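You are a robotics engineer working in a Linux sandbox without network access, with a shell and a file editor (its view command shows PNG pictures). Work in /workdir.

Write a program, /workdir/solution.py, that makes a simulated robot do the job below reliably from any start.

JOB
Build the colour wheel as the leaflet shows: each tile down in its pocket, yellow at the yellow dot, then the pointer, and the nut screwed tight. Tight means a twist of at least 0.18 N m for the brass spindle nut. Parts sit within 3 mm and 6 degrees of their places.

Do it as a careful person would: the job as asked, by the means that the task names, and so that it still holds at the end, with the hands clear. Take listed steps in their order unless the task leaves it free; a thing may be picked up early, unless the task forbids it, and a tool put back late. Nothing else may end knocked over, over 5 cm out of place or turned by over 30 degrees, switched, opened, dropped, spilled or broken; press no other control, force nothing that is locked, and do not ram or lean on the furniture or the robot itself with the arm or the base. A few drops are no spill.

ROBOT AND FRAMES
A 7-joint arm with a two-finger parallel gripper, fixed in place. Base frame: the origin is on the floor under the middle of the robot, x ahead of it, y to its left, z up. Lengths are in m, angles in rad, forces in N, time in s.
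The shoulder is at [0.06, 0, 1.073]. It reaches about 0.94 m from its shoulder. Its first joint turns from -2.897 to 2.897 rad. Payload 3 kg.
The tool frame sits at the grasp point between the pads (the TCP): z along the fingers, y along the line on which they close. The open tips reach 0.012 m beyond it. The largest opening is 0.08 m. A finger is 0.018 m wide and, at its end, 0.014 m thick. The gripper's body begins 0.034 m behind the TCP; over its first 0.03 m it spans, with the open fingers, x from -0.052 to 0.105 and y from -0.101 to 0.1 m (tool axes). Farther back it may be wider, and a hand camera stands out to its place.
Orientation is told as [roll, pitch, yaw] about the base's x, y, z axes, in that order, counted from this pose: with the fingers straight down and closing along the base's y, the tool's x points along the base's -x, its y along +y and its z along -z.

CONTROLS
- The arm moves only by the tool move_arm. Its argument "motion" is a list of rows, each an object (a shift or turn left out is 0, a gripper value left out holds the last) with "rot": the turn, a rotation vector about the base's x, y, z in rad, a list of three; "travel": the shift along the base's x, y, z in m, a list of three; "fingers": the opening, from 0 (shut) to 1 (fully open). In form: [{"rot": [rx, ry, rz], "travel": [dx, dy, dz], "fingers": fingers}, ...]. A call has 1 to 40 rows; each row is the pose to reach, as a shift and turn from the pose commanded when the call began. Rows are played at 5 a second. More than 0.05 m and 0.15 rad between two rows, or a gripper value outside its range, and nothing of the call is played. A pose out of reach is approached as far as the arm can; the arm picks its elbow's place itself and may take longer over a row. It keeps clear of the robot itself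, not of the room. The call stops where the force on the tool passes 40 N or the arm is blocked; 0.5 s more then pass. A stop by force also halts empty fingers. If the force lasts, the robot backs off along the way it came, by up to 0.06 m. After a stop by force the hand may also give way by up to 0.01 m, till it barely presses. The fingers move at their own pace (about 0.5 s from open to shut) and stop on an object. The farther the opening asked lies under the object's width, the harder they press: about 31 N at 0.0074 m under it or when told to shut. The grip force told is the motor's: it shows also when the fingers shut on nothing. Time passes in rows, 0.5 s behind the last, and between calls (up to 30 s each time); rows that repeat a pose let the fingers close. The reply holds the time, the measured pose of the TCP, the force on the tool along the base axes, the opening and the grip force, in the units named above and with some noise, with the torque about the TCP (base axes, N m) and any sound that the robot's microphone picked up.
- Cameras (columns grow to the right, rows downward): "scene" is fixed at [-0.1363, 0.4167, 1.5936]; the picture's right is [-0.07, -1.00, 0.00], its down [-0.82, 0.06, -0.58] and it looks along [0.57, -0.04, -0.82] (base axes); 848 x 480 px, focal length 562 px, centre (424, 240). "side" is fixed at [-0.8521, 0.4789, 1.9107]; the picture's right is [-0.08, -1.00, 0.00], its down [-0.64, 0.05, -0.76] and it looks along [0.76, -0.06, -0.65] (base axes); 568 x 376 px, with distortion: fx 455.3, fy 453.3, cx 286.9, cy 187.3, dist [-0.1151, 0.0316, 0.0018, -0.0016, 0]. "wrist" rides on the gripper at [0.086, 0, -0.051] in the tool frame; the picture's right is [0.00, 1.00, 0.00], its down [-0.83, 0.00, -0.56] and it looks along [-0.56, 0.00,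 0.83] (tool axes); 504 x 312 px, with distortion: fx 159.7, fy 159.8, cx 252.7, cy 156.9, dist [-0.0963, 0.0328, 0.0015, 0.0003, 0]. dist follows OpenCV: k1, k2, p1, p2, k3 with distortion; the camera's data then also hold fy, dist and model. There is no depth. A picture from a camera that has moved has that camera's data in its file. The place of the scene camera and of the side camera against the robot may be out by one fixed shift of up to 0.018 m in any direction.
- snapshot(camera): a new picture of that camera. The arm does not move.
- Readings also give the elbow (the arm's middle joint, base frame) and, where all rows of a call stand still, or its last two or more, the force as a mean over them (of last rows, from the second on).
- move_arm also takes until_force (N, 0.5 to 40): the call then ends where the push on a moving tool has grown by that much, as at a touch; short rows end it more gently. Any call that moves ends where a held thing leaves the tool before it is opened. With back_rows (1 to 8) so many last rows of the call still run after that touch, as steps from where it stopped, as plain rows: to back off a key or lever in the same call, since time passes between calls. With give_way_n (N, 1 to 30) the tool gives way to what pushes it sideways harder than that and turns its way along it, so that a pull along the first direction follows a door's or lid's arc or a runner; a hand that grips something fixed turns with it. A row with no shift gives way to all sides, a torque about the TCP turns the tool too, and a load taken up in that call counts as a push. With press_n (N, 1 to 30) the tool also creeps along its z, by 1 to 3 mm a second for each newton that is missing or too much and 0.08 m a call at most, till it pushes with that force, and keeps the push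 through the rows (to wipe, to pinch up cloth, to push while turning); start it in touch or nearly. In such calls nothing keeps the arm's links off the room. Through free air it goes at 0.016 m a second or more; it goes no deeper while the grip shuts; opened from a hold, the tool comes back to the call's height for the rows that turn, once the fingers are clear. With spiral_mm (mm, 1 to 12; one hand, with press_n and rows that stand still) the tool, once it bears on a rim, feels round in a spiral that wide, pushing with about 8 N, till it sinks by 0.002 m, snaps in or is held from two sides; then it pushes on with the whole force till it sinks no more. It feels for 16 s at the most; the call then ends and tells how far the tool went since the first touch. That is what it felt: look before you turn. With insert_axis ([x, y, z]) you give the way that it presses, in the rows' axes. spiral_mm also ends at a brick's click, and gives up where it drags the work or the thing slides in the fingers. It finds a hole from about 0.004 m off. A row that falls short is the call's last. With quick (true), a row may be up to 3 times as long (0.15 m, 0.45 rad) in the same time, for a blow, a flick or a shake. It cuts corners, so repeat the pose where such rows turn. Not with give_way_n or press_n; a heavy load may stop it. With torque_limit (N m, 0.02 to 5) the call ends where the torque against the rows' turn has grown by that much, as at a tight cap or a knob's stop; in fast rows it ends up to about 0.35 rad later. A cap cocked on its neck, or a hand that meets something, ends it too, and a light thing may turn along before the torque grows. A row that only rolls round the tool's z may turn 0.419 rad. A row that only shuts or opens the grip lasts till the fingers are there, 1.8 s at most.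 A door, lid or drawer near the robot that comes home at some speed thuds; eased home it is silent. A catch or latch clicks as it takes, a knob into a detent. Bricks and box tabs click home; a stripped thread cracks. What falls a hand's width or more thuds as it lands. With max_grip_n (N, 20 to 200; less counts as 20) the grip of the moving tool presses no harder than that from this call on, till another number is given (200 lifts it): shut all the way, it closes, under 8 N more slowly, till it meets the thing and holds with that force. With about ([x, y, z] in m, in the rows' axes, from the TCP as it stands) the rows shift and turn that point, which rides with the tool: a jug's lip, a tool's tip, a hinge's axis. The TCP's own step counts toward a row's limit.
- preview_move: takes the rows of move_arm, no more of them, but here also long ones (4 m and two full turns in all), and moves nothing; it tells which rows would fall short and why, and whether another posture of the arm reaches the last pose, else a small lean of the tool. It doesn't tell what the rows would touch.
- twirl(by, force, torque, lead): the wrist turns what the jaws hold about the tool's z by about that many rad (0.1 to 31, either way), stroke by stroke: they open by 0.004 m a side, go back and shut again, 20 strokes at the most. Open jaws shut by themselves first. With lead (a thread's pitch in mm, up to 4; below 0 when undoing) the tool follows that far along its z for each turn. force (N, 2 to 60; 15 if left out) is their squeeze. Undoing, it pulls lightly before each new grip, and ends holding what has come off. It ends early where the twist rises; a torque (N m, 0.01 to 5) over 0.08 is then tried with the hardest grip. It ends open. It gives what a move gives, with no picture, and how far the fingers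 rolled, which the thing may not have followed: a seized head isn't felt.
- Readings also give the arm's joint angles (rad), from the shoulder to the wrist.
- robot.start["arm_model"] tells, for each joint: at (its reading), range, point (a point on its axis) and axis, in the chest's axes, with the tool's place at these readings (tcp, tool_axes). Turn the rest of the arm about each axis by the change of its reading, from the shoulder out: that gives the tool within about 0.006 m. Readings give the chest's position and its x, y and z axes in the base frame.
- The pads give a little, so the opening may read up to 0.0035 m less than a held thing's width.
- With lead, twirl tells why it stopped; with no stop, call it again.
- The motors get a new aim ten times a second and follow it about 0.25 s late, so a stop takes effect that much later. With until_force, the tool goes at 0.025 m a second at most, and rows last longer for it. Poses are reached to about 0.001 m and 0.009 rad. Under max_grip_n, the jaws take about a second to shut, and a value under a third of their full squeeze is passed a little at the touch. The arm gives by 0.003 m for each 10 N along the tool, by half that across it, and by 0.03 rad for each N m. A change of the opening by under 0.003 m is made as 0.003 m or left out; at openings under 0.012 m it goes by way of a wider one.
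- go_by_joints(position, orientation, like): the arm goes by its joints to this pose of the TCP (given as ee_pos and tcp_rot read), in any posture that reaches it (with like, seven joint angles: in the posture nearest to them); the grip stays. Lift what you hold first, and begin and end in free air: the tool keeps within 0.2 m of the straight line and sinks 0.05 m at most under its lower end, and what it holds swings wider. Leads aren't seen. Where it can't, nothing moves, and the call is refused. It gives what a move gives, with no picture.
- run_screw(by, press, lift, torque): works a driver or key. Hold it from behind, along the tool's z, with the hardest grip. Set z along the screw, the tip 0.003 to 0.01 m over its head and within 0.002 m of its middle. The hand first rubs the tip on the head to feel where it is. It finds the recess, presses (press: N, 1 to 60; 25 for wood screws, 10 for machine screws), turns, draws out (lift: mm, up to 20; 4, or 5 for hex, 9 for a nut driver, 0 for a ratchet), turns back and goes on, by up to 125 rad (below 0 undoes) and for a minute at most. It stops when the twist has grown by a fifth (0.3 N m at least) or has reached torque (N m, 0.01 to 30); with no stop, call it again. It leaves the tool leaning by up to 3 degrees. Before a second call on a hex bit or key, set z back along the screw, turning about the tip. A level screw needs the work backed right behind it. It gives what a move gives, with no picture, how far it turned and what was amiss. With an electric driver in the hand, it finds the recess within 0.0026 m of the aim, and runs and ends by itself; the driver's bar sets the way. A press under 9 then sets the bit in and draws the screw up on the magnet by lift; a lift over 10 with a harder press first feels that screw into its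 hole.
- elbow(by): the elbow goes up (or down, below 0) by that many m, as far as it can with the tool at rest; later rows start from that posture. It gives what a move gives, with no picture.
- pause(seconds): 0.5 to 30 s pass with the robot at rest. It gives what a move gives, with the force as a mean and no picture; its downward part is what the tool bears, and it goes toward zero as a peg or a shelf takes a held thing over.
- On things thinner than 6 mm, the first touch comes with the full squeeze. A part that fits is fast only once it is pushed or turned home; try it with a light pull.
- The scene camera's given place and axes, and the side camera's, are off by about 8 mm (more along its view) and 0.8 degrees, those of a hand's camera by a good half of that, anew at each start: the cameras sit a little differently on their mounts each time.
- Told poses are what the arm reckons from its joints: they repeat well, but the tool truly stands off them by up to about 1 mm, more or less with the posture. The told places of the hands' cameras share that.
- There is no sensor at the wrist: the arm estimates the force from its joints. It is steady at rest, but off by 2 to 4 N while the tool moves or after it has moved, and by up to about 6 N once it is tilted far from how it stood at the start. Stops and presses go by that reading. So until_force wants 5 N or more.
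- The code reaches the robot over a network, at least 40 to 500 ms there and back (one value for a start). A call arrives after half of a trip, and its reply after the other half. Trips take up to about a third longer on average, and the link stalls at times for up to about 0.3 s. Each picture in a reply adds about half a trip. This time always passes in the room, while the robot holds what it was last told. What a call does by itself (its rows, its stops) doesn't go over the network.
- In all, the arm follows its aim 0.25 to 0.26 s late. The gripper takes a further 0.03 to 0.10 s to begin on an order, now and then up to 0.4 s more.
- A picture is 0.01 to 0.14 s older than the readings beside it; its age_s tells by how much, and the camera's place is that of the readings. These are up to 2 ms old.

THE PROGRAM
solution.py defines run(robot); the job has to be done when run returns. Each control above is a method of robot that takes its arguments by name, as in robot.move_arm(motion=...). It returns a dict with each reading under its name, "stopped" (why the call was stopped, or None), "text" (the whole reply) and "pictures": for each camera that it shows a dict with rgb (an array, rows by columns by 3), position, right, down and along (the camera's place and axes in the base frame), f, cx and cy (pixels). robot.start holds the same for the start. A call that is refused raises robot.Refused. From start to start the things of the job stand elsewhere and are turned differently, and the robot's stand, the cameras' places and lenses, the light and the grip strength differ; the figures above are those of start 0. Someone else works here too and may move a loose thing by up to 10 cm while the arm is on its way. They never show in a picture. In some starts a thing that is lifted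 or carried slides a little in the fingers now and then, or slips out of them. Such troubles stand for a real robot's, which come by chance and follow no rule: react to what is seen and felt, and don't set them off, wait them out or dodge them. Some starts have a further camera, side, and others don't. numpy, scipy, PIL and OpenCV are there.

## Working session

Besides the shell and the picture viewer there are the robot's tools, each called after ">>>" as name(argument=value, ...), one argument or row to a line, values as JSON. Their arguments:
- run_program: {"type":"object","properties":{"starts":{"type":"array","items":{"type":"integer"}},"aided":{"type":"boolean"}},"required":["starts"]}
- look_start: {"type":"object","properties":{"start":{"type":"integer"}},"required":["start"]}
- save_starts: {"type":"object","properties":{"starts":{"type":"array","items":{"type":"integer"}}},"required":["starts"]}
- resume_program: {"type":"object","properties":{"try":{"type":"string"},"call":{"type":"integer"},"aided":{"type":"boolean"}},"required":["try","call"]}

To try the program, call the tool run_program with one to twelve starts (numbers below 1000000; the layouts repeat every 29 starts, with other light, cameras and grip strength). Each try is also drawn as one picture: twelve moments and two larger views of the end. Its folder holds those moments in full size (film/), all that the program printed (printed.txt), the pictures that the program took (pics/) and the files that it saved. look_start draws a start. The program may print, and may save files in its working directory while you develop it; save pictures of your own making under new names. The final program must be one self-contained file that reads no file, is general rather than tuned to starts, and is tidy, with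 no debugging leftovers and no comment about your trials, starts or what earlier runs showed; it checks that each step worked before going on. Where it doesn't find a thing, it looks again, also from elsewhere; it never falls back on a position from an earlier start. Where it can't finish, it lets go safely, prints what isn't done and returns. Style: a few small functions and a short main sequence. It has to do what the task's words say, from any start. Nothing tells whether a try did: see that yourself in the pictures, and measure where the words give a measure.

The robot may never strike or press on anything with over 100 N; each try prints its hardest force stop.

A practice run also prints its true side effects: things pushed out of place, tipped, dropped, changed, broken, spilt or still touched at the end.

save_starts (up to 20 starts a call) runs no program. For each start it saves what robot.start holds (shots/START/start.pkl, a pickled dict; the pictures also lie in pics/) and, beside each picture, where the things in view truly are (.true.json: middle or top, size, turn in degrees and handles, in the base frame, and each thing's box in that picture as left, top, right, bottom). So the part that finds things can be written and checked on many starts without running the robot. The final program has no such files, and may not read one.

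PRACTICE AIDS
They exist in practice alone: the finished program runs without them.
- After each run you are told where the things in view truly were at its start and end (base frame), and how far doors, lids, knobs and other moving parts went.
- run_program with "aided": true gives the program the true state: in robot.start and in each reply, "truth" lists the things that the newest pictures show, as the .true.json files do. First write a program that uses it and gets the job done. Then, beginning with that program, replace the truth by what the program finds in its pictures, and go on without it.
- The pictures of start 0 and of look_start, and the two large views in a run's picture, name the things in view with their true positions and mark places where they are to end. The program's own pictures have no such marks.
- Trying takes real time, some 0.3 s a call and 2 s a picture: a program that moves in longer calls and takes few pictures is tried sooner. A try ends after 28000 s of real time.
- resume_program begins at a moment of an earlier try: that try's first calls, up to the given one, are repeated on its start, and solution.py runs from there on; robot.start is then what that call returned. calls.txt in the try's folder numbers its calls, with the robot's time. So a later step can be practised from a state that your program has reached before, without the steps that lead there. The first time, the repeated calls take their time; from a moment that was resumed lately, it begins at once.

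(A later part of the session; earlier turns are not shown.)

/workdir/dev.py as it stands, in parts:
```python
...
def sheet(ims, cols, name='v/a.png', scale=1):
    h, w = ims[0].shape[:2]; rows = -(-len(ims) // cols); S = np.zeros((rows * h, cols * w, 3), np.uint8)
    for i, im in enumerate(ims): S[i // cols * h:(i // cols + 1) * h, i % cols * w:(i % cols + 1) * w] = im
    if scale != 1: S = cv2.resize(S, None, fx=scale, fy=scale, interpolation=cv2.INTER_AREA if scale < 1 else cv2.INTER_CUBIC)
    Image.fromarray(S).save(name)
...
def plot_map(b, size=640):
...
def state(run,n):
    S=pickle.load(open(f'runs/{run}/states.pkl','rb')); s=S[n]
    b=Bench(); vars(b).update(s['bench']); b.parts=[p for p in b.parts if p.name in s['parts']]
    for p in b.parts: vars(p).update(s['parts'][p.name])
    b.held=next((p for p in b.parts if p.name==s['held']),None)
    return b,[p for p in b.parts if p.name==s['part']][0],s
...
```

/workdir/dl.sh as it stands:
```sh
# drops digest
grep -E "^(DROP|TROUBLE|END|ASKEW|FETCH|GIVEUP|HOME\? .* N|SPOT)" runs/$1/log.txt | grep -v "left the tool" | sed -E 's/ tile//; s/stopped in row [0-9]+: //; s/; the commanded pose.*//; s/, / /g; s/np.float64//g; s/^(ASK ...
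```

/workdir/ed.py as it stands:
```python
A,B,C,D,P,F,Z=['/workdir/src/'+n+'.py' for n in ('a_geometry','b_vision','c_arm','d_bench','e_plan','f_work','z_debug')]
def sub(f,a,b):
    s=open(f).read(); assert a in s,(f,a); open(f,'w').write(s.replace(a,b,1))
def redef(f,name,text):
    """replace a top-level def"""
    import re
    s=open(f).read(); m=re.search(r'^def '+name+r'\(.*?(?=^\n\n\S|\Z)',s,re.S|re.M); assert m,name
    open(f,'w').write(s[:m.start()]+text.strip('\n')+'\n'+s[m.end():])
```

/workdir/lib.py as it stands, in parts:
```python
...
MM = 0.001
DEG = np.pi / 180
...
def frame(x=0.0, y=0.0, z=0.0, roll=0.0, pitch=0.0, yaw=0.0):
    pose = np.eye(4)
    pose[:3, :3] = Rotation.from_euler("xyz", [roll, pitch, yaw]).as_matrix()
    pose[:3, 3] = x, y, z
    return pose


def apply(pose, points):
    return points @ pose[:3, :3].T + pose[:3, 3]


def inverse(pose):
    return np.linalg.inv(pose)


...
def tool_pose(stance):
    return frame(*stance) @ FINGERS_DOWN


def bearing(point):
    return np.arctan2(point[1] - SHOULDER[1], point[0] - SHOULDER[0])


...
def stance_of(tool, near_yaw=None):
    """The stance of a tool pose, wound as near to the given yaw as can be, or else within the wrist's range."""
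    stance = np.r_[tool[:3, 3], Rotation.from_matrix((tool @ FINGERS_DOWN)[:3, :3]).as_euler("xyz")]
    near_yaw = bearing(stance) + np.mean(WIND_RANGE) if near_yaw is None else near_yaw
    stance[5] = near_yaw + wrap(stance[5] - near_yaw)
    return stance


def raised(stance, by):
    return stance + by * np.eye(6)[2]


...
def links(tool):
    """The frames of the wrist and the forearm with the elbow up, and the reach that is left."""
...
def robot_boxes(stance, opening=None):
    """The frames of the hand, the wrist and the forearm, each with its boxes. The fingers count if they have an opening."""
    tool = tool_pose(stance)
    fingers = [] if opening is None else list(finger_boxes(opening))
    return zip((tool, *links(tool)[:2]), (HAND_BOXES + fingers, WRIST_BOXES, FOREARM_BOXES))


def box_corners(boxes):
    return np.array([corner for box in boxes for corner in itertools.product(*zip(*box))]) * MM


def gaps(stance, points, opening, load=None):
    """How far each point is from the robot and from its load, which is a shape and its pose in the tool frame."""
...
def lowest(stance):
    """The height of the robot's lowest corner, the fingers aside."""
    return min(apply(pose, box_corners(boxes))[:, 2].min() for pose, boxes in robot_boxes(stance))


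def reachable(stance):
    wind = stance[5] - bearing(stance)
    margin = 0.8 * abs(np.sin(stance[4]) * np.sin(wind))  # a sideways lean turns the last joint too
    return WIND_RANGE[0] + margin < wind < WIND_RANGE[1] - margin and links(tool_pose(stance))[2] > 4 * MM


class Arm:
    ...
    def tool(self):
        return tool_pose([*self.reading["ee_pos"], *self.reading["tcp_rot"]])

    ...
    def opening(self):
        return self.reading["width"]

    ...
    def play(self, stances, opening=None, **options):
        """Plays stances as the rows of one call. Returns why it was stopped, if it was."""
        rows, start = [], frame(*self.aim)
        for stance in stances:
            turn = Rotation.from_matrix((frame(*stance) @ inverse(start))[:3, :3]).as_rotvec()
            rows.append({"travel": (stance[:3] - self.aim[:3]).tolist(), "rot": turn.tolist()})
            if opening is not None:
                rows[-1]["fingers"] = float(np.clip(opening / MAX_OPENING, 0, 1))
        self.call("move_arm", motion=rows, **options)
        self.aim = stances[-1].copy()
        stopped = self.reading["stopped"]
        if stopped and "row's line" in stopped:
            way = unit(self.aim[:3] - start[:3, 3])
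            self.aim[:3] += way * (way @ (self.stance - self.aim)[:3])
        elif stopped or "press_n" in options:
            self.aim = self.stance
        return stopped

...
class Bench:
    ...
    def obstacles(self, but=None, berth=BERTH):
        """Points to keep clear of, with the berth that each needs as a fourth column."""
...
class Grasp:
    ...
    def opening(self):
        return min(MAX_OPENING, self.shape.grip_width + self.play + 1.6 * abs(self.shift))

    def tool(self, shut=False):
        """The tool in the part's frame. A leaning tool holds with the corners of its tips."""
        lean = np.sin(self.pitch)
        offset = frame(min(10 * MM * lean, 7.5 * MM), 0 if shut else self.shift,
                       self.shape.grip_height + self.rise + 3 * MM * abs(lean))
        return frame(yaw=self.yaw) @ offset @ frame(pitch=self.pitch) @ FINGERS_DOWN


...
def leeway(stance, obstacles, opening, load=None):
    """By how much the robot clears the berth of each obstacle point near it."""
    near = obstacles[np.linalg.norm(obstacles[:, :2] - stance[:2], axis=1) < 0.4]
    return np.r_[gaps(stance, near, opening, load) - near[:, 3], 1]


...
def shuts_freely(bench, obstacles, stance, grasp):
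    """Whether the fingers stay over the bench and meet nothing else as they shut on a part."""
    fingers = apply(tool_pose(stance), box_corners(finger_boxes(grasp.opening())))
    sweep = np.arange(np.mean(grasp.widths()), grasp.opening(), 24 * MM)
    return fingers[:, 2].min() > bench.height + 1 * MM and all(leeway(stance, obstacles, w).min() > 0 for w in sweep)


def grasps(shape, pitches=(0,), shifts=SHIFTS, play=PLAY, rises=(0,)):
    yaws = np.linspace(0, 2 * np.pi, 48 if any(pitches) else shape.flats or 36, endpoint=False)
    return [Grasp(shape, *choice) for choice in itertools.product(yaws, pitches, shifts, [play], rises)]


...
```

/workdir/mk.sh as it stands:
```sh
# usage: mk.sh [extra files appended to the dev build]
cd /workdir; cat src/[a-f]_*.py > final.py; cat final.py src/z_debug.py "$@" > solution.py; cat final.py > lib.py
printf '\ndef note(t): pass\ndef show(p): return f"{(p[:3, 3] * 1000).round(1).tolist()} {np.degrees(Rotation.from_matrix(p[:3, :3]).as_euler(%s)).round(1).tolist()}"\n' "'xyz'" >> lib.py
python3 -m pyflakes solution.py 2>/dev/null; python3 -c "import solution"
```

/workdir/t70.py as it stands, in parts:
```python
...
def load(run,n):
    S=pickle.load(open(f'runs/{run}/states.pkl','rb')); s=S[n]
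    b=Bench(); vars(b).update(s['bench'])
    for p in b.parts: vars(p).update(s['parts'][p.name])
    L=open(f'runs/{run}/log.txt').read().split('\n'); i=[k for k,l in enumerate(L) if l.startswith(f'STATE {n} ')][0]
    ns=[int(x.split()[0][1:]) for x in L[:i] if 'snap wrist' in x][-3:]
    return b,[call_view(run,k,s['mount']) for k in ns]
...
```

View /workdir/runs/026_start57/film.png

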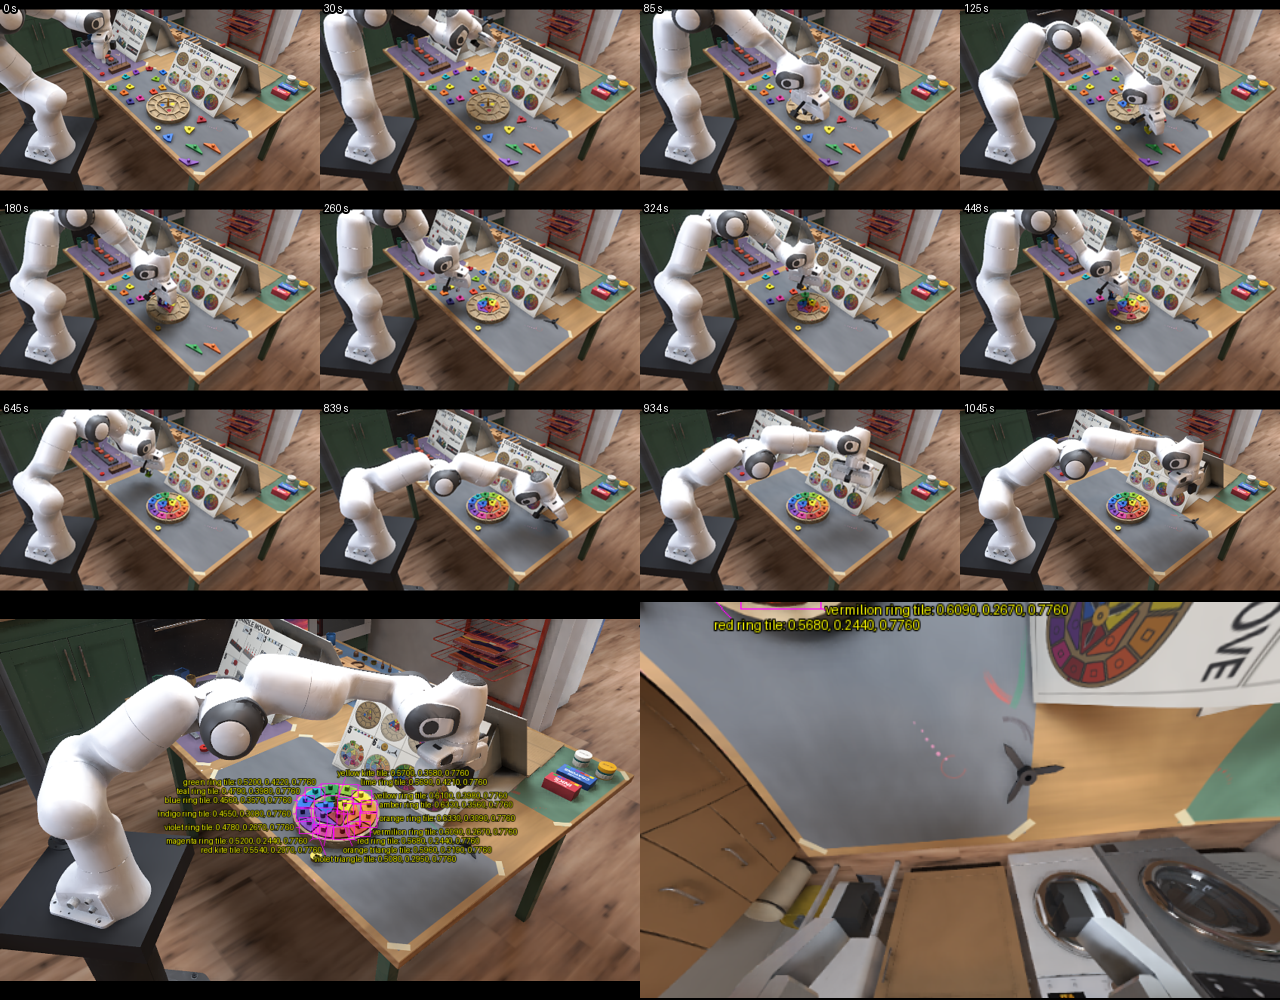

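```bash
cd /workdir && n=$(grep -n "STATE.*pointer" runs/026_start57/log.txt | head -1 | cut -d: -f1); tail -n +$n runs/026_start57/log.txt | sed -e 's/np.float64//g' -e 's/move_arm/mv/' -e 's/stopped in row/row/' -e 's/(the readings.*//' | grep -v -E "^  (seen|fit)|HOME" | cut -c1-230 | head -70
```

```text
STATE 379 pointer try 2
PLAN pointer [894.3, 266.1, 740.8] [0.0, 0.0, 48.9] None 0.1s
FETCH pointer r=0.876 ('Grasp', 150, 45, 0, 0.024, 0, [0.8, 0.0]) 7.0s
#380 mv 6  t=703.8 p=[0.7428, 0.283, 0.8801] r=[-0.004, -0.003, -2.679] F=[1.1, 1.4, 1.6] Tz=-0.27 w=0.0448 q=[0.13, 0.85, 0.36, 1.34, -0.31, 1.02, -3.06]  
#381 mv 7  t=705.8 p=[0.7428, 0.2817, 0.8816] r=[-0.007, 0.785, -2.814] F=[0.3, 1.0, 0.9] Tz=-0.45 w=0.0448 q=[0.58, 0.74, -0.31, 1.87, -0.53, -0.27, -2.46]  
#382 mv 4  t=707.2 p=[0.8876, 0.2634, 0.8805] r=[-0.003, 0.782, -2.812] F=[-1.1, 1.2, -0.1] Tz=-0.47 w=0.0448 q=[0.12, 1.09, 0.22, 1.19, -0.56, 0.12, -2.8]  
#383 mv 2  t=708.4 p=[0.8875, 0.2633, 0.8413] r=[-0.005, 0.788, -2.812] F=[-0.1, 1.2, 0.9] Tz=-0.46 w=0.0448 q=[0.14, 1.18, 0.2, 1.13, -0.57, 0.08, -2.78] STOP row 2: the force on the tool passed its limit at 40 N 
TROUBLE the arm did not get there (row 2: the force on the tool passed its limit at 40 N 
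#384 mv 2  t=709.5 p=[0.8866, 0.2642, 0.8658] r=[-0.007, 0.784, -2.812] F=[-1.0, 2.1, 0.6] Tz=-0.55 w=0.0448 q=[0.12, 1.12, 0.22, 1.17, -0.58, 0.1, -2.78]  {'stops so far': '1, the hardest at 40 N'}
#385 mv 1  t=711.2 p=[0.8866, 0.2637, 0.8812] r=[-0.007, 0.784, -2.812] F=[-1.3, 2.1, 1.2] Tz=-0.61 w=0.0798 q=[0.11, 1.09, 0.23, 1.19, -0.58, 0.11, -2.79]  {'stops so far': '1, the hardest at 40 N'}
#386 mv 3  t=712.5 p=[0.7921, 0.2335, 0.8809] r=[-0.007, 0.787, -2.812] F=[0.8, 1.1, 1.0] Tz=-0.43 w=0.0798 q=[0.27, 0.79, -0.07, 1.72, -0.65, -0.2, -2.54]  {'stops so far': '1, the hardest at 40 N'}
#387 mv 7  t=714.6 p=[0.792, 0.2342, 0.8814] r=[-0.002, -0.002, -2.675] F=[0.4, 0.9, 1.7] Tz=-0.21 w=0.0798 q=[0.0, 1.0, 0.5, 1.11, -0.46, 1.14, -3.11]  {'stops so far': '1, the hardest at 40 N'}
#388 mv 7  t=716.7 p=[0.5337, 0.328, 0.8811] r=[0.003, -0.002, -2.678] F=[0.1, -0.1, 0.1] Tz=-0.12 w=0.0798 q=[-0.03, 0.44, 0.64, 2.11, -0.41, 0.71, -2.72]  {'stops so far': '1, the hardest at 40 N'}
#389 snap wrist
#390 mv 16  t=720.9 p=[0.5342, 0.328, 0.881] r=[0.0, -0.005, 1.501] F=[0.3, 0.0, 1.3] Tz=-0.2 w=0.0798 q=[0.31, 0.37, 0.3, 2.12, -0.17, 0.66, -0.78]  {'stops so far': '1, the hardest at 40 N'}
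#391 snap wrist
#392 mv 16  t=725.0 p=[0.5344, 0.3282, 0.8809] r=[0.0, -0.002, -0.601] F=[0.9, 0.8, 1.2] Tz=-0.08 w=0.0798 q=[0.64, 0.36, -0.03, 2.12, 0.02, 0.66, 1.19]  {'stops so far': '1, the hardest at 40 N'}
#393 snap wrist
  tray [-0.0, -0.2, 0.1] [0.0, 0.0, 0.0]
STATE 393 pointer try 4
PLAN pointer [894.3, 266.1, 740.8] [0.0, 0.0, 48.9] None 0.1s
FETCH pointer r=0.876 ('Grasp', 150, 45, 0, 0.024, 0, [0.8, 0.0]) 6.9s
#394 mv 6  t=738.4 p=[0.7421, 0.2832, 0.8805] r=[-0.002, 0.0, -0.593] F=[-1.2, -0.1, 1.0] Tz=-0.03 w=0.0448 q=[0.44, 0.81, -0.06, 1.35, 0.05, 0.98, 0.96]  {'stops so far': '1, the hardest at 40 N'}
#395 mv 18  t=742.6 p=[0.7421, 0.2842, 0.8813] r=[-0.002, 0.394, 1.496] F=[0.6, -0.5, -0.3] Tz=-0.05 w=0.0448 q=[0.41, 0.99, 0.12, 1.01, -0.44, 1.39, -0.87]  {'stops so far': '1, the hardest at 40 N'}
#396 mv 17  t=746.9 p=[0.7432, 0.2831, 0.8807] r=[0.002, 0.78, -2.808] F=[0.3, 1.0, 0.1] Tz=-0.47 w=0.0448 q=[0.3, 0.74, -0.05, 1.6, -1.8, -0.07, -1.36]  {'stops so far': '1, the hardest at 40 N'}
#397 mv 4  t=748.4 p=[0.8866, 0.2647, 0.8808] r=[-0.002, 0.772, -2.808] F=[-2.0, 1.5, 0.4] Tz=-0.59 w=0.0448 q=[-0.04, 1.16, 0.48, 1.13, -1.01, 0.24, -2.57]  {'stops so far': '1, the hardest at 40 N'}
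#398 mv 2  t=749.4 p=[0.8862, 0.2637, 0.8218] r=[-0.019, 0.778, -2.817] F=[-1.4, 1.3, 2.6] Tz=-0.33 w=0.0448 q=[-0.01, 1.29, 0.44, 1.03, -1.03, 0.17, -2.56]  {'stops so far': '1, the hardest at 40 N'}
#399 snap wrist
#400 mv 1 {'until_force': 8} t=751.3 p=[0.8875, 0.2634, 0.82] r=[-0.018, 0.78, -2.822] F=[-0.4, 1.1, 1.3] Tz=-0.47 w=0.0448 q=[-0.0, 1.29, 0.43, 1.02, -1.03, 0.17, -2.55] STOP row 1: the force on the tool changed by as much as was
TROUBLE the hand met something on its way down to the pointer
#401 mv 3  t=752.5 p=[0.8872, 0.2649, 0.8659] r=[-0.002, 0.779, -2.812] F=[-1.3, 2.3, 0.2] Tz=-0.67 w=0.0448 q=[-0.03, 1.18, 0.46, 1.1, -1.02, 0.21, -2.56]  {'stops so far': '1, the hardest at 40 N'}
STATE 401 pointer try 5
#402 mv 1  t=754.0 p=[0.8877, 0.2641, 0.8805] r=[-0.003, 0.779, -2.812] F=[-0.1, 2.2, 1.6] Tz=-0.47 w=0.0798 q=[-0.04, 1.16, 0.47, 1.13, -1.01, 0.22, -2.56]  {'stops so far': '1, the hardest at 40 N'}
#403 mv 7  t=756.1 p=[0.809, 0.2375, 0.8803] r=[-0.009, -0.002, -2.972] F=[1.5, 1.1, 1.9] Tz=-0.05 w=0.0798 q=[-0.02, 1.13, 0.65, 0.93, -0.61, 1.24, -2.8]  {'stops so far': '1, the hardest at 40 N'}
#404 snap wrist
#405 mv 16  t=760.3 p=[0.8093, 0.2374, 0.8803] r=[-0.003, -0.008, 1.21] F=[0.4, 0.6, -0.1] Tz=-0.15 w=0.0798 q=[0.12, 1.05, 0.34, 0.97, -0.32, 1.16, -0.79]  {'stops so far': '1, the hardest at 40 N'}
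#406 snap wrist
#407 mv 16  t=764.5 p=[0.8094, 0.2376, 0.8813] r=[-0.004, -0.005, -0.894] F=[0.5, 0.9, 0.8] Tz=-0.14 w=0.0798 q=[0.28, 1.03, 0.04, 0.95, -0.04, 1.16, 1.22]  {'stops so far': '1, the hardest at 40 N'}
#408 snap wrist
#409 mv 8  t=767.8 p=[0.5342, 0.3272, 0.881] r=[0.0, -0.01, -0.597] F=[-0.2, 0.5, 1.6] Tz=-0.12 w=0.0798 q=[0.43, 0.36, 0.18, 2.13, -0.12, 0.66, 1.28]  {'stops so far': '1, the hardest at 40 N'}
#410 snap wrist
#411 mv 15  t=771.8 p=[0.5341, 0.3283, 0.8806] r=[-0.005, -0.003, 1.506] F=[0.1, 0.8, 1.7] Tz=-0.16 w=0.0798 q=[0.09, 0.41, 0.52, 2.12, -0.32, 0.68, -0.68]  {'stops so far': '1, the hardest at 40 N'}
#412 snap wrist
#413 mv 16  t=776.0 p=[0.5338, 0.3286, 0.8811] r=[-0.004, -0.002, -2.672] F=[1.1, 1.1, 1.2] Tz=-0.24 w=0.0798 q=[-0.27, 0.57, 0.91, 2.09, -0.64, 0.79, -2.58]  {'stops so far': '1, the hardest at 40 N'}
#414 elbow 0 {'by': 0.1} t=777.5 p=[0.5336, 0.3281, 0.8807] r=[-0.005, -0.003, -2.675] F=[0.4, -0.5, 1.9] Tz=-0.16 w=0.0798 q=[0.2, 0.39, 0.41, 2.12, -0.23, 0.68, -2.84]  {'out of reach, approached as far as the arm can': 'row 1',
#415 mv 1  t=778.4 p=[0.5345, 0.3285, 0.8808] r=[-0.005, -0.003, -2.675] F=[0.5, 0.1, 2.0] Tz=-0.2 w=0.0798 q=[0.2, 0.39, 0.41, 2.12, -0.24, 0.68, -2.84]  {'stops so far': '1, the hardest at 40 N'}
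#416 snap wrist
  tray [-0.1, -0.1, 0.0] [0.0, 0.0, 0.1]
STATE 416 pointer try 7
PLAN pointer [895.6, 265.1, 740.8] [0.0, 0.0, 48.8] None 0.1s
FETCH pointer r=0.877 ('Grasp', 150, 45, 0, 0.024, 0, [0.8, 0.0]) 7.0s
#417 mv 10  t=792.3 p=[0.8892, 0.2625, 0.8807] r=[0.0, 0.782, -2.819] F=[-0.4, 2.0, 0.9] Tz=-0.51 w=0.0448 q=[0.16, 1.08, 0.17, 1.19, -0.44, 0.11, -2.86]  {'stops so far': '1, the hardest at 40 N'}
#418 mv 2  t=793.3 p=[0.8894, 0.2632, 0.8217] r=[-0.005, 0.785, -2.821] F=[-0.6, -0.4, 3.5] Tz=-0.18 w=0.0448 q=[0.18, 1.23, 0.14, 1.09, -0.46, 0.06, -2.85]  {'stops so far': '1, the hardest at 40 N'}
#419 snap wrist
#420 mv 1 {'until_force': 8} t=795.2 p=[0.8894, 0.2631, 0.8192] r=[-0.012, 0.789, -2.817] F=[0.6, 1.0, 0.2] Tz=-0.47 w=0.0448 q=[0.17, 1.23, 0.16, 1.08, -0.47, 0.05, -2.86] STOP row 1: the force on the tool changed by as much as w
TROUBLE the hand met something on its way down to the pointer
#421 mv 3  t=796.5 p=[0.8893, 0.2632, 0.8657] r=[0.0, 0.782, -2.817] F=[-0.7, 1.8, -0.1] Tz=-0.49 w=0.0448 q=[0.16, 1.12, 0.17, 1.16, -0.48, 0.1, -2.83]  {'stops so far': '1, the hardest at 40 N'}
STATE 421 pointer try 8
#422 mv 1  t=797.9 p=[0.8892, 0.2633, 0.881] r=[0.0, 0.782, -2.817] F=[-1.0, 1.4, 0.4] Tz=-0.59 w=0.0798 q=[0.15, 1.09, 0.18, 1.18, -0.48, 0.11, -2.84]  {'stops so far': '1, the hardest at 40 N'}
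#423 mv 7  t=800.1 p=[0.8102, 0.2384, 0.8806] r=[-0.01, 0.002, -2.969] F=[1.6, 0.8, 0.7] Tz=-0.21 w=0.0798 q=[0.14, 1.06, 0.31, 0.94, -0.28, 1.18, -2.91]  {'stops so far': '1, the hardest at 40 N'}
#424 snap wrist
#425 mv 16  t=804.3 p=[0.8106, 0.2379, 0.8804] r=[-0.007, -0.003, 1.213] F=[0.2, 1.0, 0.2] Tz=-0.03 w=0.0798 q=[0.3, 1.03, 0.01, 0.96, -0.01, 1.15, -0.9]  {'stops so far': '1, the hardest at 40 N'}
#426 snap wrist
#427 mv 15  t=808.4 p=[0.8103, 0.2381, 0.8802] r=[-0.009, -0.005, -0.882] F=[0.7, 0.3, 1.2] Tz=-0.17 w=0.0798 q=[0.48, 1.07, -0.33, 0.92, 0.3, 1.2, 1.08]  {'stops so far': '1, the hardest at 40 N'}
#428 snap wrist
#429 mv 8  t=811.8 p=[0.5346, 0.328, 0.8809] r=[-0.007, -0.002, -0.586] F=[0.0, 1.0, 1.4] Tz=-0.07 w=0.0798 q=[0.93, 0.38, -0.33, 2.11, 0.18, 0.68, 1.07]  {'stops so far': '1, the hardest at 40 N'}
#430 snap wrist
#431 mv 16  t=816.0 p=[0.5349, 0.328, 0.8811] r=[-0.009, -0.002, 1.518] F=[-0.4, 0.1, 1.2] Tz=-0.12 w=0.0798 q=[0.56, 0.36, 0.04, 2.13, -0.03, 0.65, -0.89]  {'stops so far': '1, the hardest at 40 N'}
#432 snap wrist
#433 mv 15  t=820.0 p=[0.5352, 0.328, 0.8809] r=[-0.005, -0.004, -2.667] F=[-0.6, 0.7, 1.4] Tz=-0.18 w=0.0798 q=[0.22, 0.39, 0.38, 2.11, -0.22, 0.68, -2.86]  {'stops so far': '1, the hardest at 40 N'}
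```

```bash
cd /workdir && n=$(grep -n "passed its limit" runs/026_start58/log.txt | head -1 | cut -d: -f1); tail -n +$((n-12)) runs/026_start58/log.txt | sed -e 's/np.float64//g' -e 's/move_arm/mv/' -e 's/stopped in row/row/' -e 's/(the readings.*//' | grep -v -E "^  (seen|fit)|HOME" | cut -c1-230 | head -60
```

```text
SPIRAL row 5: it sank and bears again, or is held from two sides; the commanded pose is now the measured one
#247 mv 5 {'press_n': 8, 'spiral_mm': 3} t=438.5 p=[0.498, 0.2401, 0.7889] r=[-0.009, 0.005, 2.017] F=[1.0, 0.5, 3.6] Tz=-0.21 w=0.013 q=[0.49, 0.41, 0.01, 2.38, -0.03, 0.34, -1.49] STOP row 5: it sank and bears again, or is held 
#248 mv 1  t=439.3 p=[0.4979, 0.24, 0.7888] r=[-0.009, 0.005, 2.017] F=[0.9, 0.6, 2.5] Tz=-0.21 w=0.0231 q=[0.49, 0.41, 0.01, 2.38, -0.03, 0.34, -1.49]  
#249 mv 3  t=440.5 p=[0.4975, 0.24, 0.8282] r=[-0.009, 0.005, 2.017] F=[1.0, -1.4, 0.0] Tz=-0.08 w=0.0231 q=[0.48, 0.31, 0.02, 2.4, -0.03, 0.42, -1.49]  
#250 snap wrist
  tray [-0.6, -0.5, 0.1] [0.0, 0.0, -0.2]
STATE 250 blue ring tile try 1
PLAN blue ring tile [497.1, 743.6, 740.0] [0.0, 0.0, -41.4] None 0.1s
FETCH blue ring tile r=0.863 ('Grasp', 262, 35, 0, 0.024, 0, [0.6, 0.0]) 13.4s
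#251 mv 7  t=472.6 p=[0.4969, 0.2403, 1.0801] r=[-0.009, 0.005, 2.017] F=[1.3, 0.3, 0.6] Tz=-0.07 w=0.0372 q=[0.46, -0.16, 0.04, 2.23, 0.0, 1.06, -1.52]  
#252 mv 18  t=476.9 p=[0.4927, 0.7398, 1.0792] r=[0.0, 0.611, -2.426] F=[0.4, 0.1, 1.4] Tz=-0.03 w=0.0372 q=[0.85, 0.81, 0.36, 1.07, -0.64, 0.78, -2.48]  
#253 mv 7  t=478.7 p=[0.493, 0.7401, 0.9083] r=[0.005, 0.611, -2.429] F=[1.5, 0.1, 1.0] Tz=-0.02 w=0.0372 q=[0.89, 1.0, 0.25, 1.14, -0.77, 0.52, -2.31] STOP row 7: the force on the tool passed its limit at 40 N 
TROUBLE the arm did not get there (row 7: the force on the tool passed its limit at 40 N 
STATE 253 blue ring tile try 2
PLAN blue ring tile [497.1, 743.6, 740.0] [0.0, 0.0, -41.4] None 0.1s
FETCH blue ring tile r=0.863 ('Grasp', 262, 35, 0, 0.024, 0, [0.6, 0.0]) 11.0s
#254 mv 1  t=490.7 p=[0.4922, 0.7402, 0.9089] r=[0.005, 0.611, -2.419] F=[1.3, 0.4, 0.5] Tz=0.04 w=0.0372 q=[0.88, 1.0, 0.26, 1.15, -0.77, 0.52, -2.32]  {'stops so far': '1, the hardest at 40 N'}
#255 mv 2  t=491.8 p=[0.4923, 0.7418, 0.8905] r=[0.005, 0.611, -2.419] F=[0.4, -0.7, -0.3] Tz=-0.08 w=0.0372 q=[0.89, 1.04, 0.24, 1.12, -0.78, 0.5, -2.31] STOP row 2: the force on the tool passed its limit at 40 N 
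TROUBLE the arm did not get there (row 2: the force on the tool passed its limit at 40 N 
STATE 255 blue ring tile try 3
PLAN blue ring tile [497.1, 743.6, 740.0] [0.0, 0.0, -41.4] None 0.1s
FETCH blue ring tile r=0.863 ('Grasp', 262, 35, 0, 0.024, 0, [0.6, 0.0]) 10.8s
#256 mv 1  t=503.4 p=[0.493, 0.7396, 0.8911] r=[0.005, 0.611, -2.419] F=[0.2, -0.1, 0.2] Tz=-0.17 w=0.0372 q=[0.89, 1.03, 0.24, 1.14, -0.78, 0.49, -2.3]  {'stops so far': '2, the hardest at 40 N'}
#257 mv 2  t=504.4 p=[0.4936, 0.7403, 0.8797] r=[0.007, 0.611, -2.419] F=[1.4, -0.4, 0.8] Tz=0.01 w=0.0372 q=[0.89, 1.05, 0.23, 1.12, -0.79, 0.49, -2.3] STOP row 2: the force on the tool passed its limit at 40 N 
TROUBLE the arm did not get there (row 2: the force on the tool passed its limit at 40 N 
STATE 257 blue ring tile try 4
PLAN blue ring tile [497.1, 743.6, 740.0] [0.0, 0.0, -41.4] None 0.1s
FETCH blue ring tile r=0.863 ('Grasp', 262, 35, 0, 0.024, 0, [0.6, 0.0]) 10.8s
#258 mv 1  t=516.1 p=[0.4931, 0.7395, 0.8794] r=[0.005, 0.611, -2.419] F=[1.5, 0.4, 1.1] Tz=0.12 w=0.0372 q=[0.89, 1.05, 0.23, 1.13, -0.79, 0.48, -2.3]  {'stops so far': '3, the hardest at 40 N'}
#259 mv 2  t=517.1 p=[0.4921, 0.739, 0.8314] r=[0.01, 0.614, -2.426] F=[0.1, -3.6, 6.2] Tz=-0.13 w=0.0372 q=[0.92, 1.14, 0.19, 1.07, -0.82, 0.44, -2.25]  {'stops so far': '3, the hardest at 40 N'}
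#260 snap wrist
#261 mv 1 {'until_force': 8} t=519.1 p=[0.4924, 0.7392, 0.8283] r=[0.007, 0.614, -2.428] F=[2.2, -0.1, 0.7] Tz=0.06 w=0.0372 q=[0.92, 1.15, 0.19, 1.07, -0.82, 0.44, -2.24] STOP row 1: the force on the tool changed by as much as wa
TROUBLE the hand met something on its way down to the blue ring tile
#262 mv 2  t=520.1 p=[0.4924, 0.7394, 0.8655] r=[0.0, 0.609, -2.423] F=[0.1, -0.6, 0.7] Tz=0.1 w=0.0372 q=[0.9, 1.08, 0.23, 1.12, -0.8, 0.47, -2.28]  {'stops so far': '3, the hardest at 40 N'}
STATE 262 blue ring tile try 5
#263 mv 6  t=524.3 p=[0.4931, 0.7388, 1.0814] r=[0.002, 0.607, -2.422] F=[1.0, -0.1, 0.7] Tz=-0.02 w=0.0798 q=[0.83, 0.81, 0.39, 1.07, -0.66, 0.79, -2.48]  {'stops so far': '3, the hardest at 40 N'}
#264 mv 6  t=526.1 p=[0.4311, 0.6305, 1.0818] r=[-0.017, 0.007, -2.22] F=[1.5, -0.2, 0.6] Tz=0.05 w=0.0798 q=[0.66, 0.68, 0.59, 1.15, -0.35, 1.39, -2.87]  {'stops so far': '3, the hardest at 40 N'}
#265 mv 5  t=527.6 p=[0.4316, 0.6307, 0.9115] r=[-0.016, 0.002, -2.224] F=[1.3, -1.0, 3.1] Tz=0.02 w=0.0798 q=[0.64, 0.82, 0.54, 1.37, -0.43, 1.06, -2.81]  {'stops so far': '3, the hardest at 40 N'}
SLOWROUTE 2s
#266 snap wrist
#267 mv 2  t=529.1 p=[0.3727, 0.5806, 0.911] r=[-0.016, 0.004, -2.224] F=[1.9, -0.6, 0.7] Tz=-0.08 w=0.0798 q=[0.55, 0.6, 0.6, 1.76, -0.4, 0.9, -2.74]  {'stops so far': '3, the hardest at 40 N'}
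#268 mv 16  t=532.9 p=[0.3721, 0.5809, 0.9111] r=[-0.016, -0.002, 1.957] F=[1.6, -0.5, 1.1] Tz=-0.09 w=0.0798 q=[0.88, 0.52, 0.23, 1.78, -0.16, 0.84, -0.78]  {'stops so far': '3, the hardest at 40 N'}
#269 mv 1  t=533.7 p=[0.4004, 0.5788, 0.9103] r=[-0.015, 0.0, 1.961] F=[1.5, 0.0, -0.3] Tz=-0.05 w=0.0798 q=[0.85, 0.56, 0.22, 1.72, -0.16, 0.87, -0.82]  {'stops so far': '3, the hardest at 40 N'}
#270 snap wrist
#271 mv 1  t=534.8 p=[0.4007, 0.5779, 0.9402] r=[-0.014, 0.0, 1.96] F=[1.6, -0.1, 0.5] Tz=-0.02 w=0.0798 q=[0.84, 0.51, 0.23, 1.71, -0.15, 0.92, -0.83]  {'stops so far': '3, the hardest at 40 N'}
#272 mv 16  t=538.5 p=[0.4416, 0.6476, 0.9412] r=[-0.017, 0.002, -0.143] F=[0.5, 0.3, 0.4] Tz=-0.15 w=0.0798 q=[1.13, 0.8, -0.13, 1.2, 0.1, 1.16, 1.14]  {'stops so far': '3, the hardest at 40 N'}
#273 snap wrist
STATE 273 blue ring tile try 6
PLAN blue ring tile [498.4, 743.0, 740.0] [0.0, 0.0, -42.4] None 0.1s
FETCH blue ring tile r=0.863 ('Grasp', 232, 50, 0, 0.024, 0, [0.9, 0.0]) 10.3s
#274 mv 2  t=552.4 p=[0.3731, 0.6303, 0.9411] r=[-0.014, 0.002, -0.141] F=[1.5, -0.6, 1.1] Tz=0.07 w=0.0372 q=[1.23, 0.62, -0.15, 1.52, 0.1, 1.03, 1.2]  {'stops so far': '3, the hardest at 40 N'}
#275 mv 16  t=556.4 p=[0.3735, 0.6307, 0.9409] r=[-0.007, 0.436, 1.604] F=[0.9, 0.4, -0.6] Tz=-0.02 w=0.0372 q=[1.13, 0.98, 0.08, 0.85, -0.25, 1.71, -0.4]  {'stops so far': '3, the hardest at 40 N'}
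#276 mv 16  t=560.1 p=[0.3736, 0.6307, 0.9411] r=[0.01, 0.873, -2.932] F=[1.6, 0.8, 0.0] Tz=-0.13 w=0.0372 q=[1.22, 0.51, -0.01, 1.82, -1.29, 0.74, -1.15]  {'stops so far': '3, the hardest at 40 N'}
#277 mv 5  t=561.9 p=[0.4915, 0.741, 0.9409] r=[0.01, 0.873, -2.932] F=[0.9, 0.8, 0.6] Tz=-0.25 w=0.0372 q=[1.11, 1.0, 0.04, 1.04, -1.07, 0.82, -1.56]  {'stops so far': '3, the hardest at 40 N'}
#278 mv 3  t=563.2 p=[0.4914, 0.7416, 0.8297] r=[0.01, 0.873, -2.932] F=[1.9, 0.1, 0.2] Tz=0.04 w=0.0372 q=[1.13, 1.22, -0.0, 0.91, -1.12, 0.75, -1.46]  {'stops so far': '3, the hardest at 40 N'}
#279 snap wrist
#280 mv 1 {'until_force': 8} t=565.9 p=[0.4918, 0.7402, 0.7999] r=[0.011, 0.874, -2.923] F=[2.4, 0.0, 1.3] Tz=0.0 w=0.0372 q=[1.13, 1.29, -0.01, 0.86, -1.12, 0.73, -1.44]  {'stops so far': '3, the hardest at 40 N'}
#281 mv 1 {'until_force': 8} t=567.7 p=[0.492, 0.7402, 0.7708] r=[0.011, 0.873, -2.925] F=[0.7, -0.8, 2.7] Tz=-0.01 w=0.0372 q=[1.13, 1.38, -0.02, 0.77, -1.12, 0.73, -1.45]  {'stops so far': '3, the hardest at 40 N'}
#282 mv 1  t=568.7 p=[0.4919, 0.7401, 0.7708] r=[0.009, 0.873, -2.925] F=[0.7, -0.9, 2.6] Tz=0.0 w=0.0122 q=[1.13, 1.38, -0.02, 0.77, -1.12, 0.73, -1.45]  {'stops so far': '3, the hardest at 40 N'}
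#283 mv 3  t=569.9 p=[0.4923, 0.7403, 0.8298] r=[0.011, 0.871, -2.923] F=[1.3, -0.6, -0.3] Tz=0.04 w=0.0122 q=[1.13, 1.21, -0.01, 0.93, -1.11, 0.74, -1.46]  {'stops so far': '3, the hardest at 40 N'}
```

```bash
cd /workdir && ls runs/026_start57/film runs/026_start58/film; cat > t90.py <<'E'
from dev import *
ims=[]
for run,n,st in (('026_start57',379,[0.8875,0.2633,0.83,0,0.785,3.47]),('026_start58',250,[0.493,0.74,0.87,0,0.611,3.86])):
    b,part,s=state(run,n)
    im=plot_map(b); size=640; c=b.tray[:2,3]
    P=lambda p:(int(size/2-(p[1]-c[1])/1.3*size),int(size/2-(p[0]-c[0])/1.3*size))
    st=np.array(st)
    for pose,boxes in robot_boxes(st,0.04):
        for box in boxes:
            pts=np.int32([P(q) for q in apply(pose,box_corners([box]))])
            cv2.polylines(im,[cv2.convexHull(pts)],True,(0,0,0),1)
    g=gaps(st,b.others,0.04); i=np.argsort(g)[:3]; print(run,g[i].round(3),b.others[i].round(3), b.others[:,2].max())
    ims.append(im)
sheet(ims,2)
E
rm -f v/a.png; python3 t90.py
```

```text
runs/026_start57/film:
00_0s.png
01_30s.png
02_85s.png
03_125s.png
04_180s.png
05_260s.png
06_324s.png
07_448s.png
08_645s.png
09_839s.png
10_934s.png
11_1045s.png

runs/026_start58/film:
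00_0s.png
01_30s.png
02_84s.png
03_122s.png
04_177s.png
05_228s.png
06_319s.png
07_401s.png
08_595s.png
09_844s.png
10_944s.png
11_1117s.png
026_start57 [0. 0. 0.] [[0.81  0.342 0.849]
 [0.828 0.324 0.849]
 [0.816 0.342 0.855]] 1.004828
026_start58 [0. 0. 0.] [[0.516 0.678 0.932]
 [0.516 0.678 0.938]
 [0.516 0.678 0.944]] 1.004028
```

View /workdir/v/a.png

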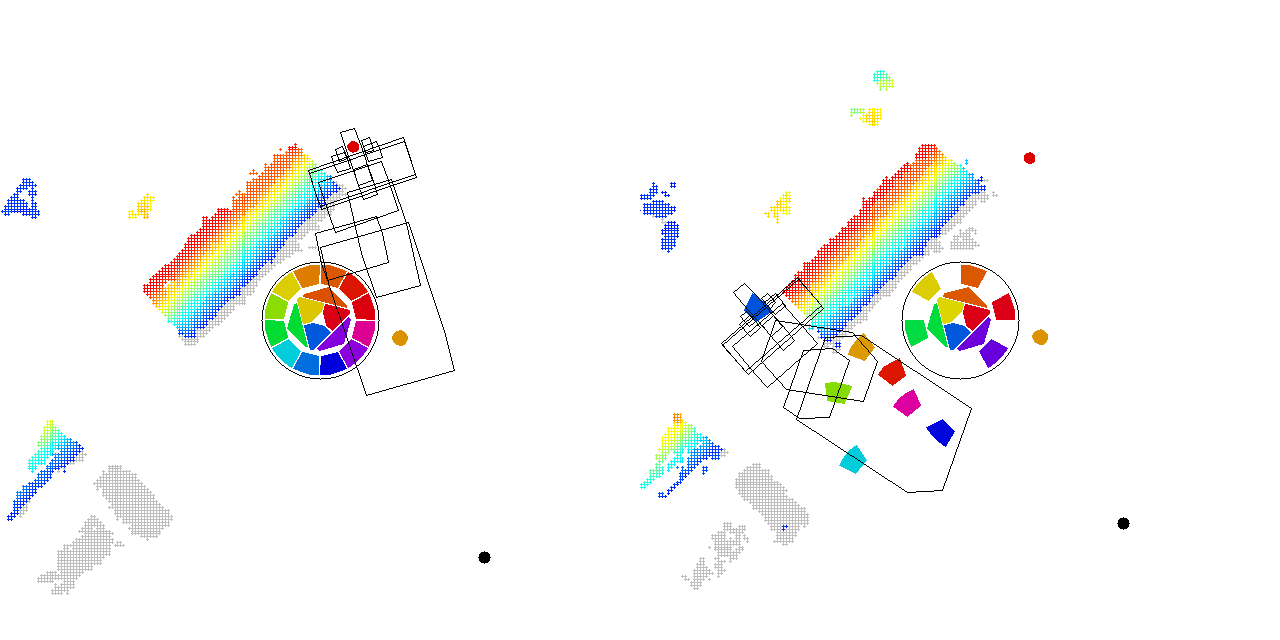

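```bash
cd /workdir && cat > e1.py <<'E'
from ed import *
redef(C,'gaps','''def gaps(stance, points, opening, load=None):
    """How far each point lies outside the robot and its load, which is a shape and its pose in the tool frame."""
    nearest = np.full(len(points), np.inf)
    for pose, boxes in robot_boxes(stance, opening):
        local = pose[:3, :3].T @ (points[:, :3] - pose[:3, 3]).T
        for low, high in np.array(boxes)[..., None] * MM:
            beyond = np.maximum(low - local, local - high)
            nearest = np.minimum(nearest, np.sqrt((beyond.clip(0) ** 2).sum(0)) + beyond.max(0).clip(None, 0))
    for solid in load[0].solids if load else ():
        local = apply(inverse(tool_pose(stance) @ load[1]), points[:, :3])
        nearest = np.minimum(nearest, (local @ solid.normals.T - solid.offsets).max(1))
    return nearest
''')
E
python3 e1.py; sh mk.sh; cat > t91.py <<'E'
from dev import *
for run,n in (('026_start57',379),('026_start58',250)):
    b,part,s=state(run,n)
    obs=b.obstacles(part,0); rows=[]
    t=time.time()
    for g in grasps(part.shape,np.arange(-35,66,5)*DEG):
        st=stance_of(part.pose@g.tool())
        if not reachable(st) or lowest(st)<b.height+4*MM: continue
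        room=min(leeway(raised(st,by),obs,g.opening()).min() for by in (0,.03,.06))
        rows.append((room,g,st))
    rows.sort(key=lambda r:-r[0]); print(run,len(rows),time.time()-t, 'bearing',np.degrees(bearing(part.pose[:,3])))
    for room,g,st in rows[:14]: print(f"  {room*1000:.1f} yaw {g.yaw/DEG:.0f} pitch {g.pitch/DEG:.0f} shift {g.shift} wind {np.degrees(st[5]-bearing(st)):.0f} reach left {links(tool_pose(st))[2]*1000:.0f} open {g.opening():.3f} shuts {shuts_freely(b,obs,st,g)}")
E
python3 t91.py
```

```text
026_start57 79 2.561339855194092 bearing 17.692414270770822
  -6.1 yaw 7 pitch -30 shift 0.028 wind 37 reach left 7 open 0.080 shuts False
  -11.1 yaw 150 pitch 35 shift 0.028 wind 183 reach left 12 open 0.080 shuts False
  -11.1 yaw 150 pitch 30 shift 0.028 wind 183 reach left 5 open 0.080 shuts False
  -11.1 yaw 150 pitch 40 shift 0.028 wind 183 reach left 17 open 0.080 shuts False
  -11.1 yaw 330 pitch -30 shift -0.028 wind 3 reach left 5 open 0.080 shuts False
  -12.9 yaw 150 pitch 45 shift 0.028 wind 183 reach left 20 open 0.080 shuts False
  -13.7 yaw 292 pitch -30 shift -0.028 wind -35 reach left 8 open 0.080 shuts False
  -16.0 yaw 142 pitch 30 shift 0.028 wind 175 reach left 8 open 0.080 shuts False
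  -16.0 yaw 322 pitch -30 shift -0.028 wind -5 reach left 8 open 0.080 shuts False
  -16.0 yaw 142 pitch 35 shift 0.028 wind 175 reach left 16 open 0.080 shuts False
  -16.4 yaw 0 pitch -30 shift 0.028 wind 30 reach left 10 open 0.080 shuts False
  -16.8 yaw 300 pitch -30 shift -0.028 wind -27 reach left 10 open 0.080 shuts False
  -16.8 yaw 120 pitch 30 shift 0.028 wind 153 reach left 10 open 0.080 shuts False
  -17.1 yaw 142 pitch 40 shift 0.028 wind 175 reach left 21 open 0.080 shuts False
026_start58 245 5.7538161277771 bearing 59.55125791148105
  -1.3 yaw 247 pitch 45 shift -0.028 wind 145 reach left 8 open 0.080 shuts False
  -1.3 yaw 247 pitch 50 shift -0.028 wind 145 reach left 11 open 0.080 shuts False
  -3.9 yaw 217 pitch 60 shift 0.028 wind 117 reach left 4 open 0.080 shuts False
  -4.0 yaw 247 pitch 40 shift -0.028 wind 145 reach left 4 open 0.080 shuts False
  -5.6 yaw 232 pitch 55 shift 0 wind 131 reach left 10 open 0.037 shuts False
  -6.3 yaw 232 pitch 50 shift 0 wind 131 reach left 9 open 0.037 shuts False
  -7.1 yaw 217 pitch 55 shift 0.028 wind 117 reach left 5 open 0.080 shuts False
  -7.2 yaw 255 pitch 55 shift -0.028 wind 152 reach left 21 open 0.080 shuts False
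  -7.2 yaw 255 pitch 60 shift -0.028 wind 152 reach left 22 open 0.080 shuts False
  -7.2 yaw 255 pitch 40 shift -0.028 wind 152 reach left 13 open 0.080 shuts False
  -7.2 yaw 255 pitch 45 shift -0.028 wind 152 reach left 17 open 0.080 shuts False
  -7.3 yaw 232 pitch 60 shift 0 wind 131 reach left 10 open 0.037 shuts False
  -7.8 yaw 232 pitch 45 shift 0 wind 131 reach left 7 open 0.037 shuts False
  -8.9 yaw 255 pitch 35 shift -0.028 wind 152 reach left 7 open 0.080 shuts False
```

```bash
cd /workdir && grep -H "^FETCH" runs/0{1[2-9],2[0-6]}_start*/log.txt 2>/dev/null | grep -v Pinch | awk -F'r=' '{split($2,a," "); if (a[1]>0.85) print}' | sed -E 's/runs\///; s/\/log.txt:FETCH//; s/ tile//' | cut -c1-110 | awk '!s[$1 $2 $3]++' | head -70; grep -l "passed its limit" runs/0{1[2-9],2[0-6]}_start*/log.txt; grep -l "met something" runs/0{1[2-9],2[0-6]}_start*/log.txt
```

```text
016_start2 pointer r=0.879 (110, 45, 0) 4.0s
016_start26 red ring r=0.887 (205, 45, 0) 8.3s
016_start4 red ring r=0.885 (230, 45, 0) 4.6s
016_start6 blue ring r=0.851 (270, 50, 0) 8.6s
016_start6 pointer r=0.885 (115, 45, 0) 3.2s
017_start1 pointer r=0.855 (315, -30, 0) 6.8s
017_start11 red ring r=0.882 (195, 40, 0) 4.9s
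017_start11 amber ring r=0.872 (95, 50, 0) 5.3s
017_start11 pointer r=0.859 (340, -30, 0) 5.9s
017_start26 red ring r=0.887 (205, 45, 0) 8.6s
018_start0 blue ring r=0.865 (235, 50, 0) 9.7s
018_start10 red ring r=0.874 (260, 50, 0) 4.0s
018_start12 red ring r=0.860 (225, 30, 0) 6.2s
018_start12 pointer r=0.872 (15, -30, 0.028) 3.3s
018_start13 red ring r=0.874 (160, 35, 0) 5.4s
018_start15 red ring r=0.882 (305, 40, 0) 4.2s
018_start16 pointer r=0.856 (90, 30, 0) 4.9s
019_start21 red ring r=0.878 (220, 50, 0) 4.6s
019_start21 pointer r=0.878 (45, 45, 0.028) 4.3s
019_start23 red ring r=0.856 (230, 40, 0) 7.0s
019_start23 pointer r=0.876 (100, 40, 0) 3.7s
019_start45 pointer r=0.854 (90, 30, 0) 5.5s
020_start25 pointer r=0.862 (335, -30, 0.028, 0.024, 0) 25.0s
022_start50 red ring r=0.880 ('Grasp', 225, 45, 0, 0.024, 0) 2.6s
022_start50 pointer r=0.879 ('Grasp', 45, 45, 0, 0.024, 0) 2.9s
023_start30 blue ring r=0.851 ('Grasp', 202, 50, 0, 0.024, 0) 6.2s
023_start30 pointer r=0.856 ('Grasp', 315, -30, 0, 0.024, 0) 5.1s
023_start31 pointer r=0.877 ('Grasp', 105, 40, 0.028, 0.024, 0) 3.9s
023_start33 red ring r=0.883 ('Grasp', 232, 45, 0, 0.024, 0) 3.9s
024_start35 blue ring r=0.851 ('Grasp', 270, 50, 0, 0.024, 0, [0.9, 0.0]) 6.7s
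025_start35 blue ring r=0.851 ('Grasp', 270, 50, 0, 0.024, 0, [0.9, 0.0]) 8.9s
025_start35 pointer r=0.885 ('Grasp', 105, 40, 0.028, 0.024, 0, [0.7, 0.0]) 2.6s
025_start39 red ring r=0.876 ('Grasp', 262, 45, 0, 0.024, 0, [0.8, 0.0]) 5.8s
025_start40 red ring r=0.881 ('Grasp', 195, 40, 0, 0.024, 0, [0.7, 0.0]) 5.9s
025_start40 amber ring r=0.871 ('Grasp', 97, 50, 0, 0.024, 0, [0.9, 0.0]) 5.3s
025_start40 pointer r=0.858 ('Grasp', 337, -30, 0, 0.024, 0, [-0.5, 0.0]) 5.4s
025_start41 red ring r=0.860 ('Grasp', 225, 30, 0, 0.024, 0, [0.5, 0.0]) 7.1s
025_start41 pointer r=0.872 ('Grasp', 15, -30, 0.028, 0.024, 0, [-0.5, 0.0]) 4.1s
025_start42 red ring r=0.875 ('Grasp', 158, 35, 0, 0.024, 0, [0.6, 0.0]) 6.2s
025_start44 red ring r=0.882 ('Grasp', 300, 40, 0.028, 0.024, 0, [0.7, 0.0]) 4.7s
025_start52 red ring r=0.854 ('Grasp', 232, 35, 0, 0.024, 0, [0.6, 0.0]) 9.4s
025_start52 pointer r=0.877 ('Grasp', 97, 40, 0, 0.024, 0, [0.7, 0.0]) 3.7s
026_start54 pointer r=0.864 ('Grasp', 97, 30, 0.028, 0.024, 0, [0.5, 0.0]) 4.9s
026_start55 red ring r=0.885 ('Grasp', 202, 45, 0, 0.024, 0, [0.8, 0.0]) 8.9s
026_start57 pointer r=0.876 ('Grasp', 150, 45, 0, 0.024, 0, [0.8, 0.0]) 7.0s
026_start57 pointer r=0.877 ('Grasp', 150, 45, 0, 0.024, 0, [0.8, 0.0]) 7.0s
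026_start58 blue ring r=0.863 ('Grasp', 262, 35, 0, 0.024, 0, [0.6, 0.0]) 13.4s
026_start59 pointer r=0.853 ('Grasp', 315, -30, 0, 0.024, 0, [-0.5, 0.0]) 6.2s
026_start60 pointer r=0.877 ('Grasp', 105, 40, 0, 0.024, 0, [0.7, 0.0]) 3.3s
026_start62 red ring r=0.885 ('Grasp', 232, 45, 0, 0.024, 0, [0.8, 0.0]) 4.2s
026_start64 pointer r=0.884 ('Grasp', 105, 40, 0.028, 0.024, 0, [0.7, 0.0]) 3.7s
026_start68 red ring r=0.875 ('Grasp', 262, 45, 0, 0.024, 0, [0.8, 0.0]) 5.6s
runs/021_start27/log.txt
runs/021_start28/log.txt
runs/026_start57/log.txt
runs/026_start58/log.txt
runs/015_start3/log.txt
runs/015_start5/log.txt
runs/018_start13/log.txt
runs/018_start16/log.txt
runs/021_start27/log.txt
runs/022_start50/log.txt
runs/023_start32/log.txt
runs/023_start33/log.txt
runs/026_start57/log.txt
runs/026_start58/log.txt
```

```bash
cd /workdir && grep -E "^(PLAN pointer|FETCH|TROUBLE|PICKED pointer|END|EXPLORED)" runs/021_start28/log.txt | cut -c1-170 | tail -14; echo; grep -E "^(FETCH|TROUBLE|END)" runs/021_start27/log.txt | cut -c1-170 | tail; ls runs | grep -E "start(28|0|29)$"; python3 - <<'E'
import json,glob
for s in (28,0):
  for f in glob.glob(f'shots/{s}/pics/*scene.true.json'):
    for t in json.load(open(f))['things']:
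        if 'tile' not in t['name']: print(s,{k:v for k,v in t.items() if k!='box'})
E
```

```text
EXPLORED tray [544.7, 333.3, 740.2] [0.0, 0.0, 44.9] mount [-2.0, 2.5, -4.2] [-0.1, 0.1, -0.1] missing [] 25.5s
TROUBLE the arm did not get there (stopped in row 1: the force on the tool passed its limit at 40 N (the readings are from after the stop); the commanded pose is now the 
TROUBLE experiment over
END real 484s cpu 209s

TROUBLE the lime ring tile has moved
TROUBLE there is no clear way for the arm
TROUBLE the arm did not get there (stopped in row 1: the force on the tool passed its limit at 40 N (the readings are from after the stop); the commanded pose is now the 
TROUBLE the arm did not get there (stopped in row 11: the force on the tool passed its limit at 40 N (the readings are from after the stop); the commanded pose is now the
TROUBLE the arm did not get there (stopped in row 2: the force on the tool passed its limit at 40 N (the readings are from after the stop); the commanded pose is now the 
TROUBLE there is no clear way for the arm
TROUBLE the yellow kite tile has moved
TROUBLE the hand met something on its way down to the yellow kite tile
TROUBLE experiment over
END real 675s cpu 393s
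003_start0
004_start0
005_start0
006_start0
007_start0
016_start0
017_start0
018_start0
021_start28
```

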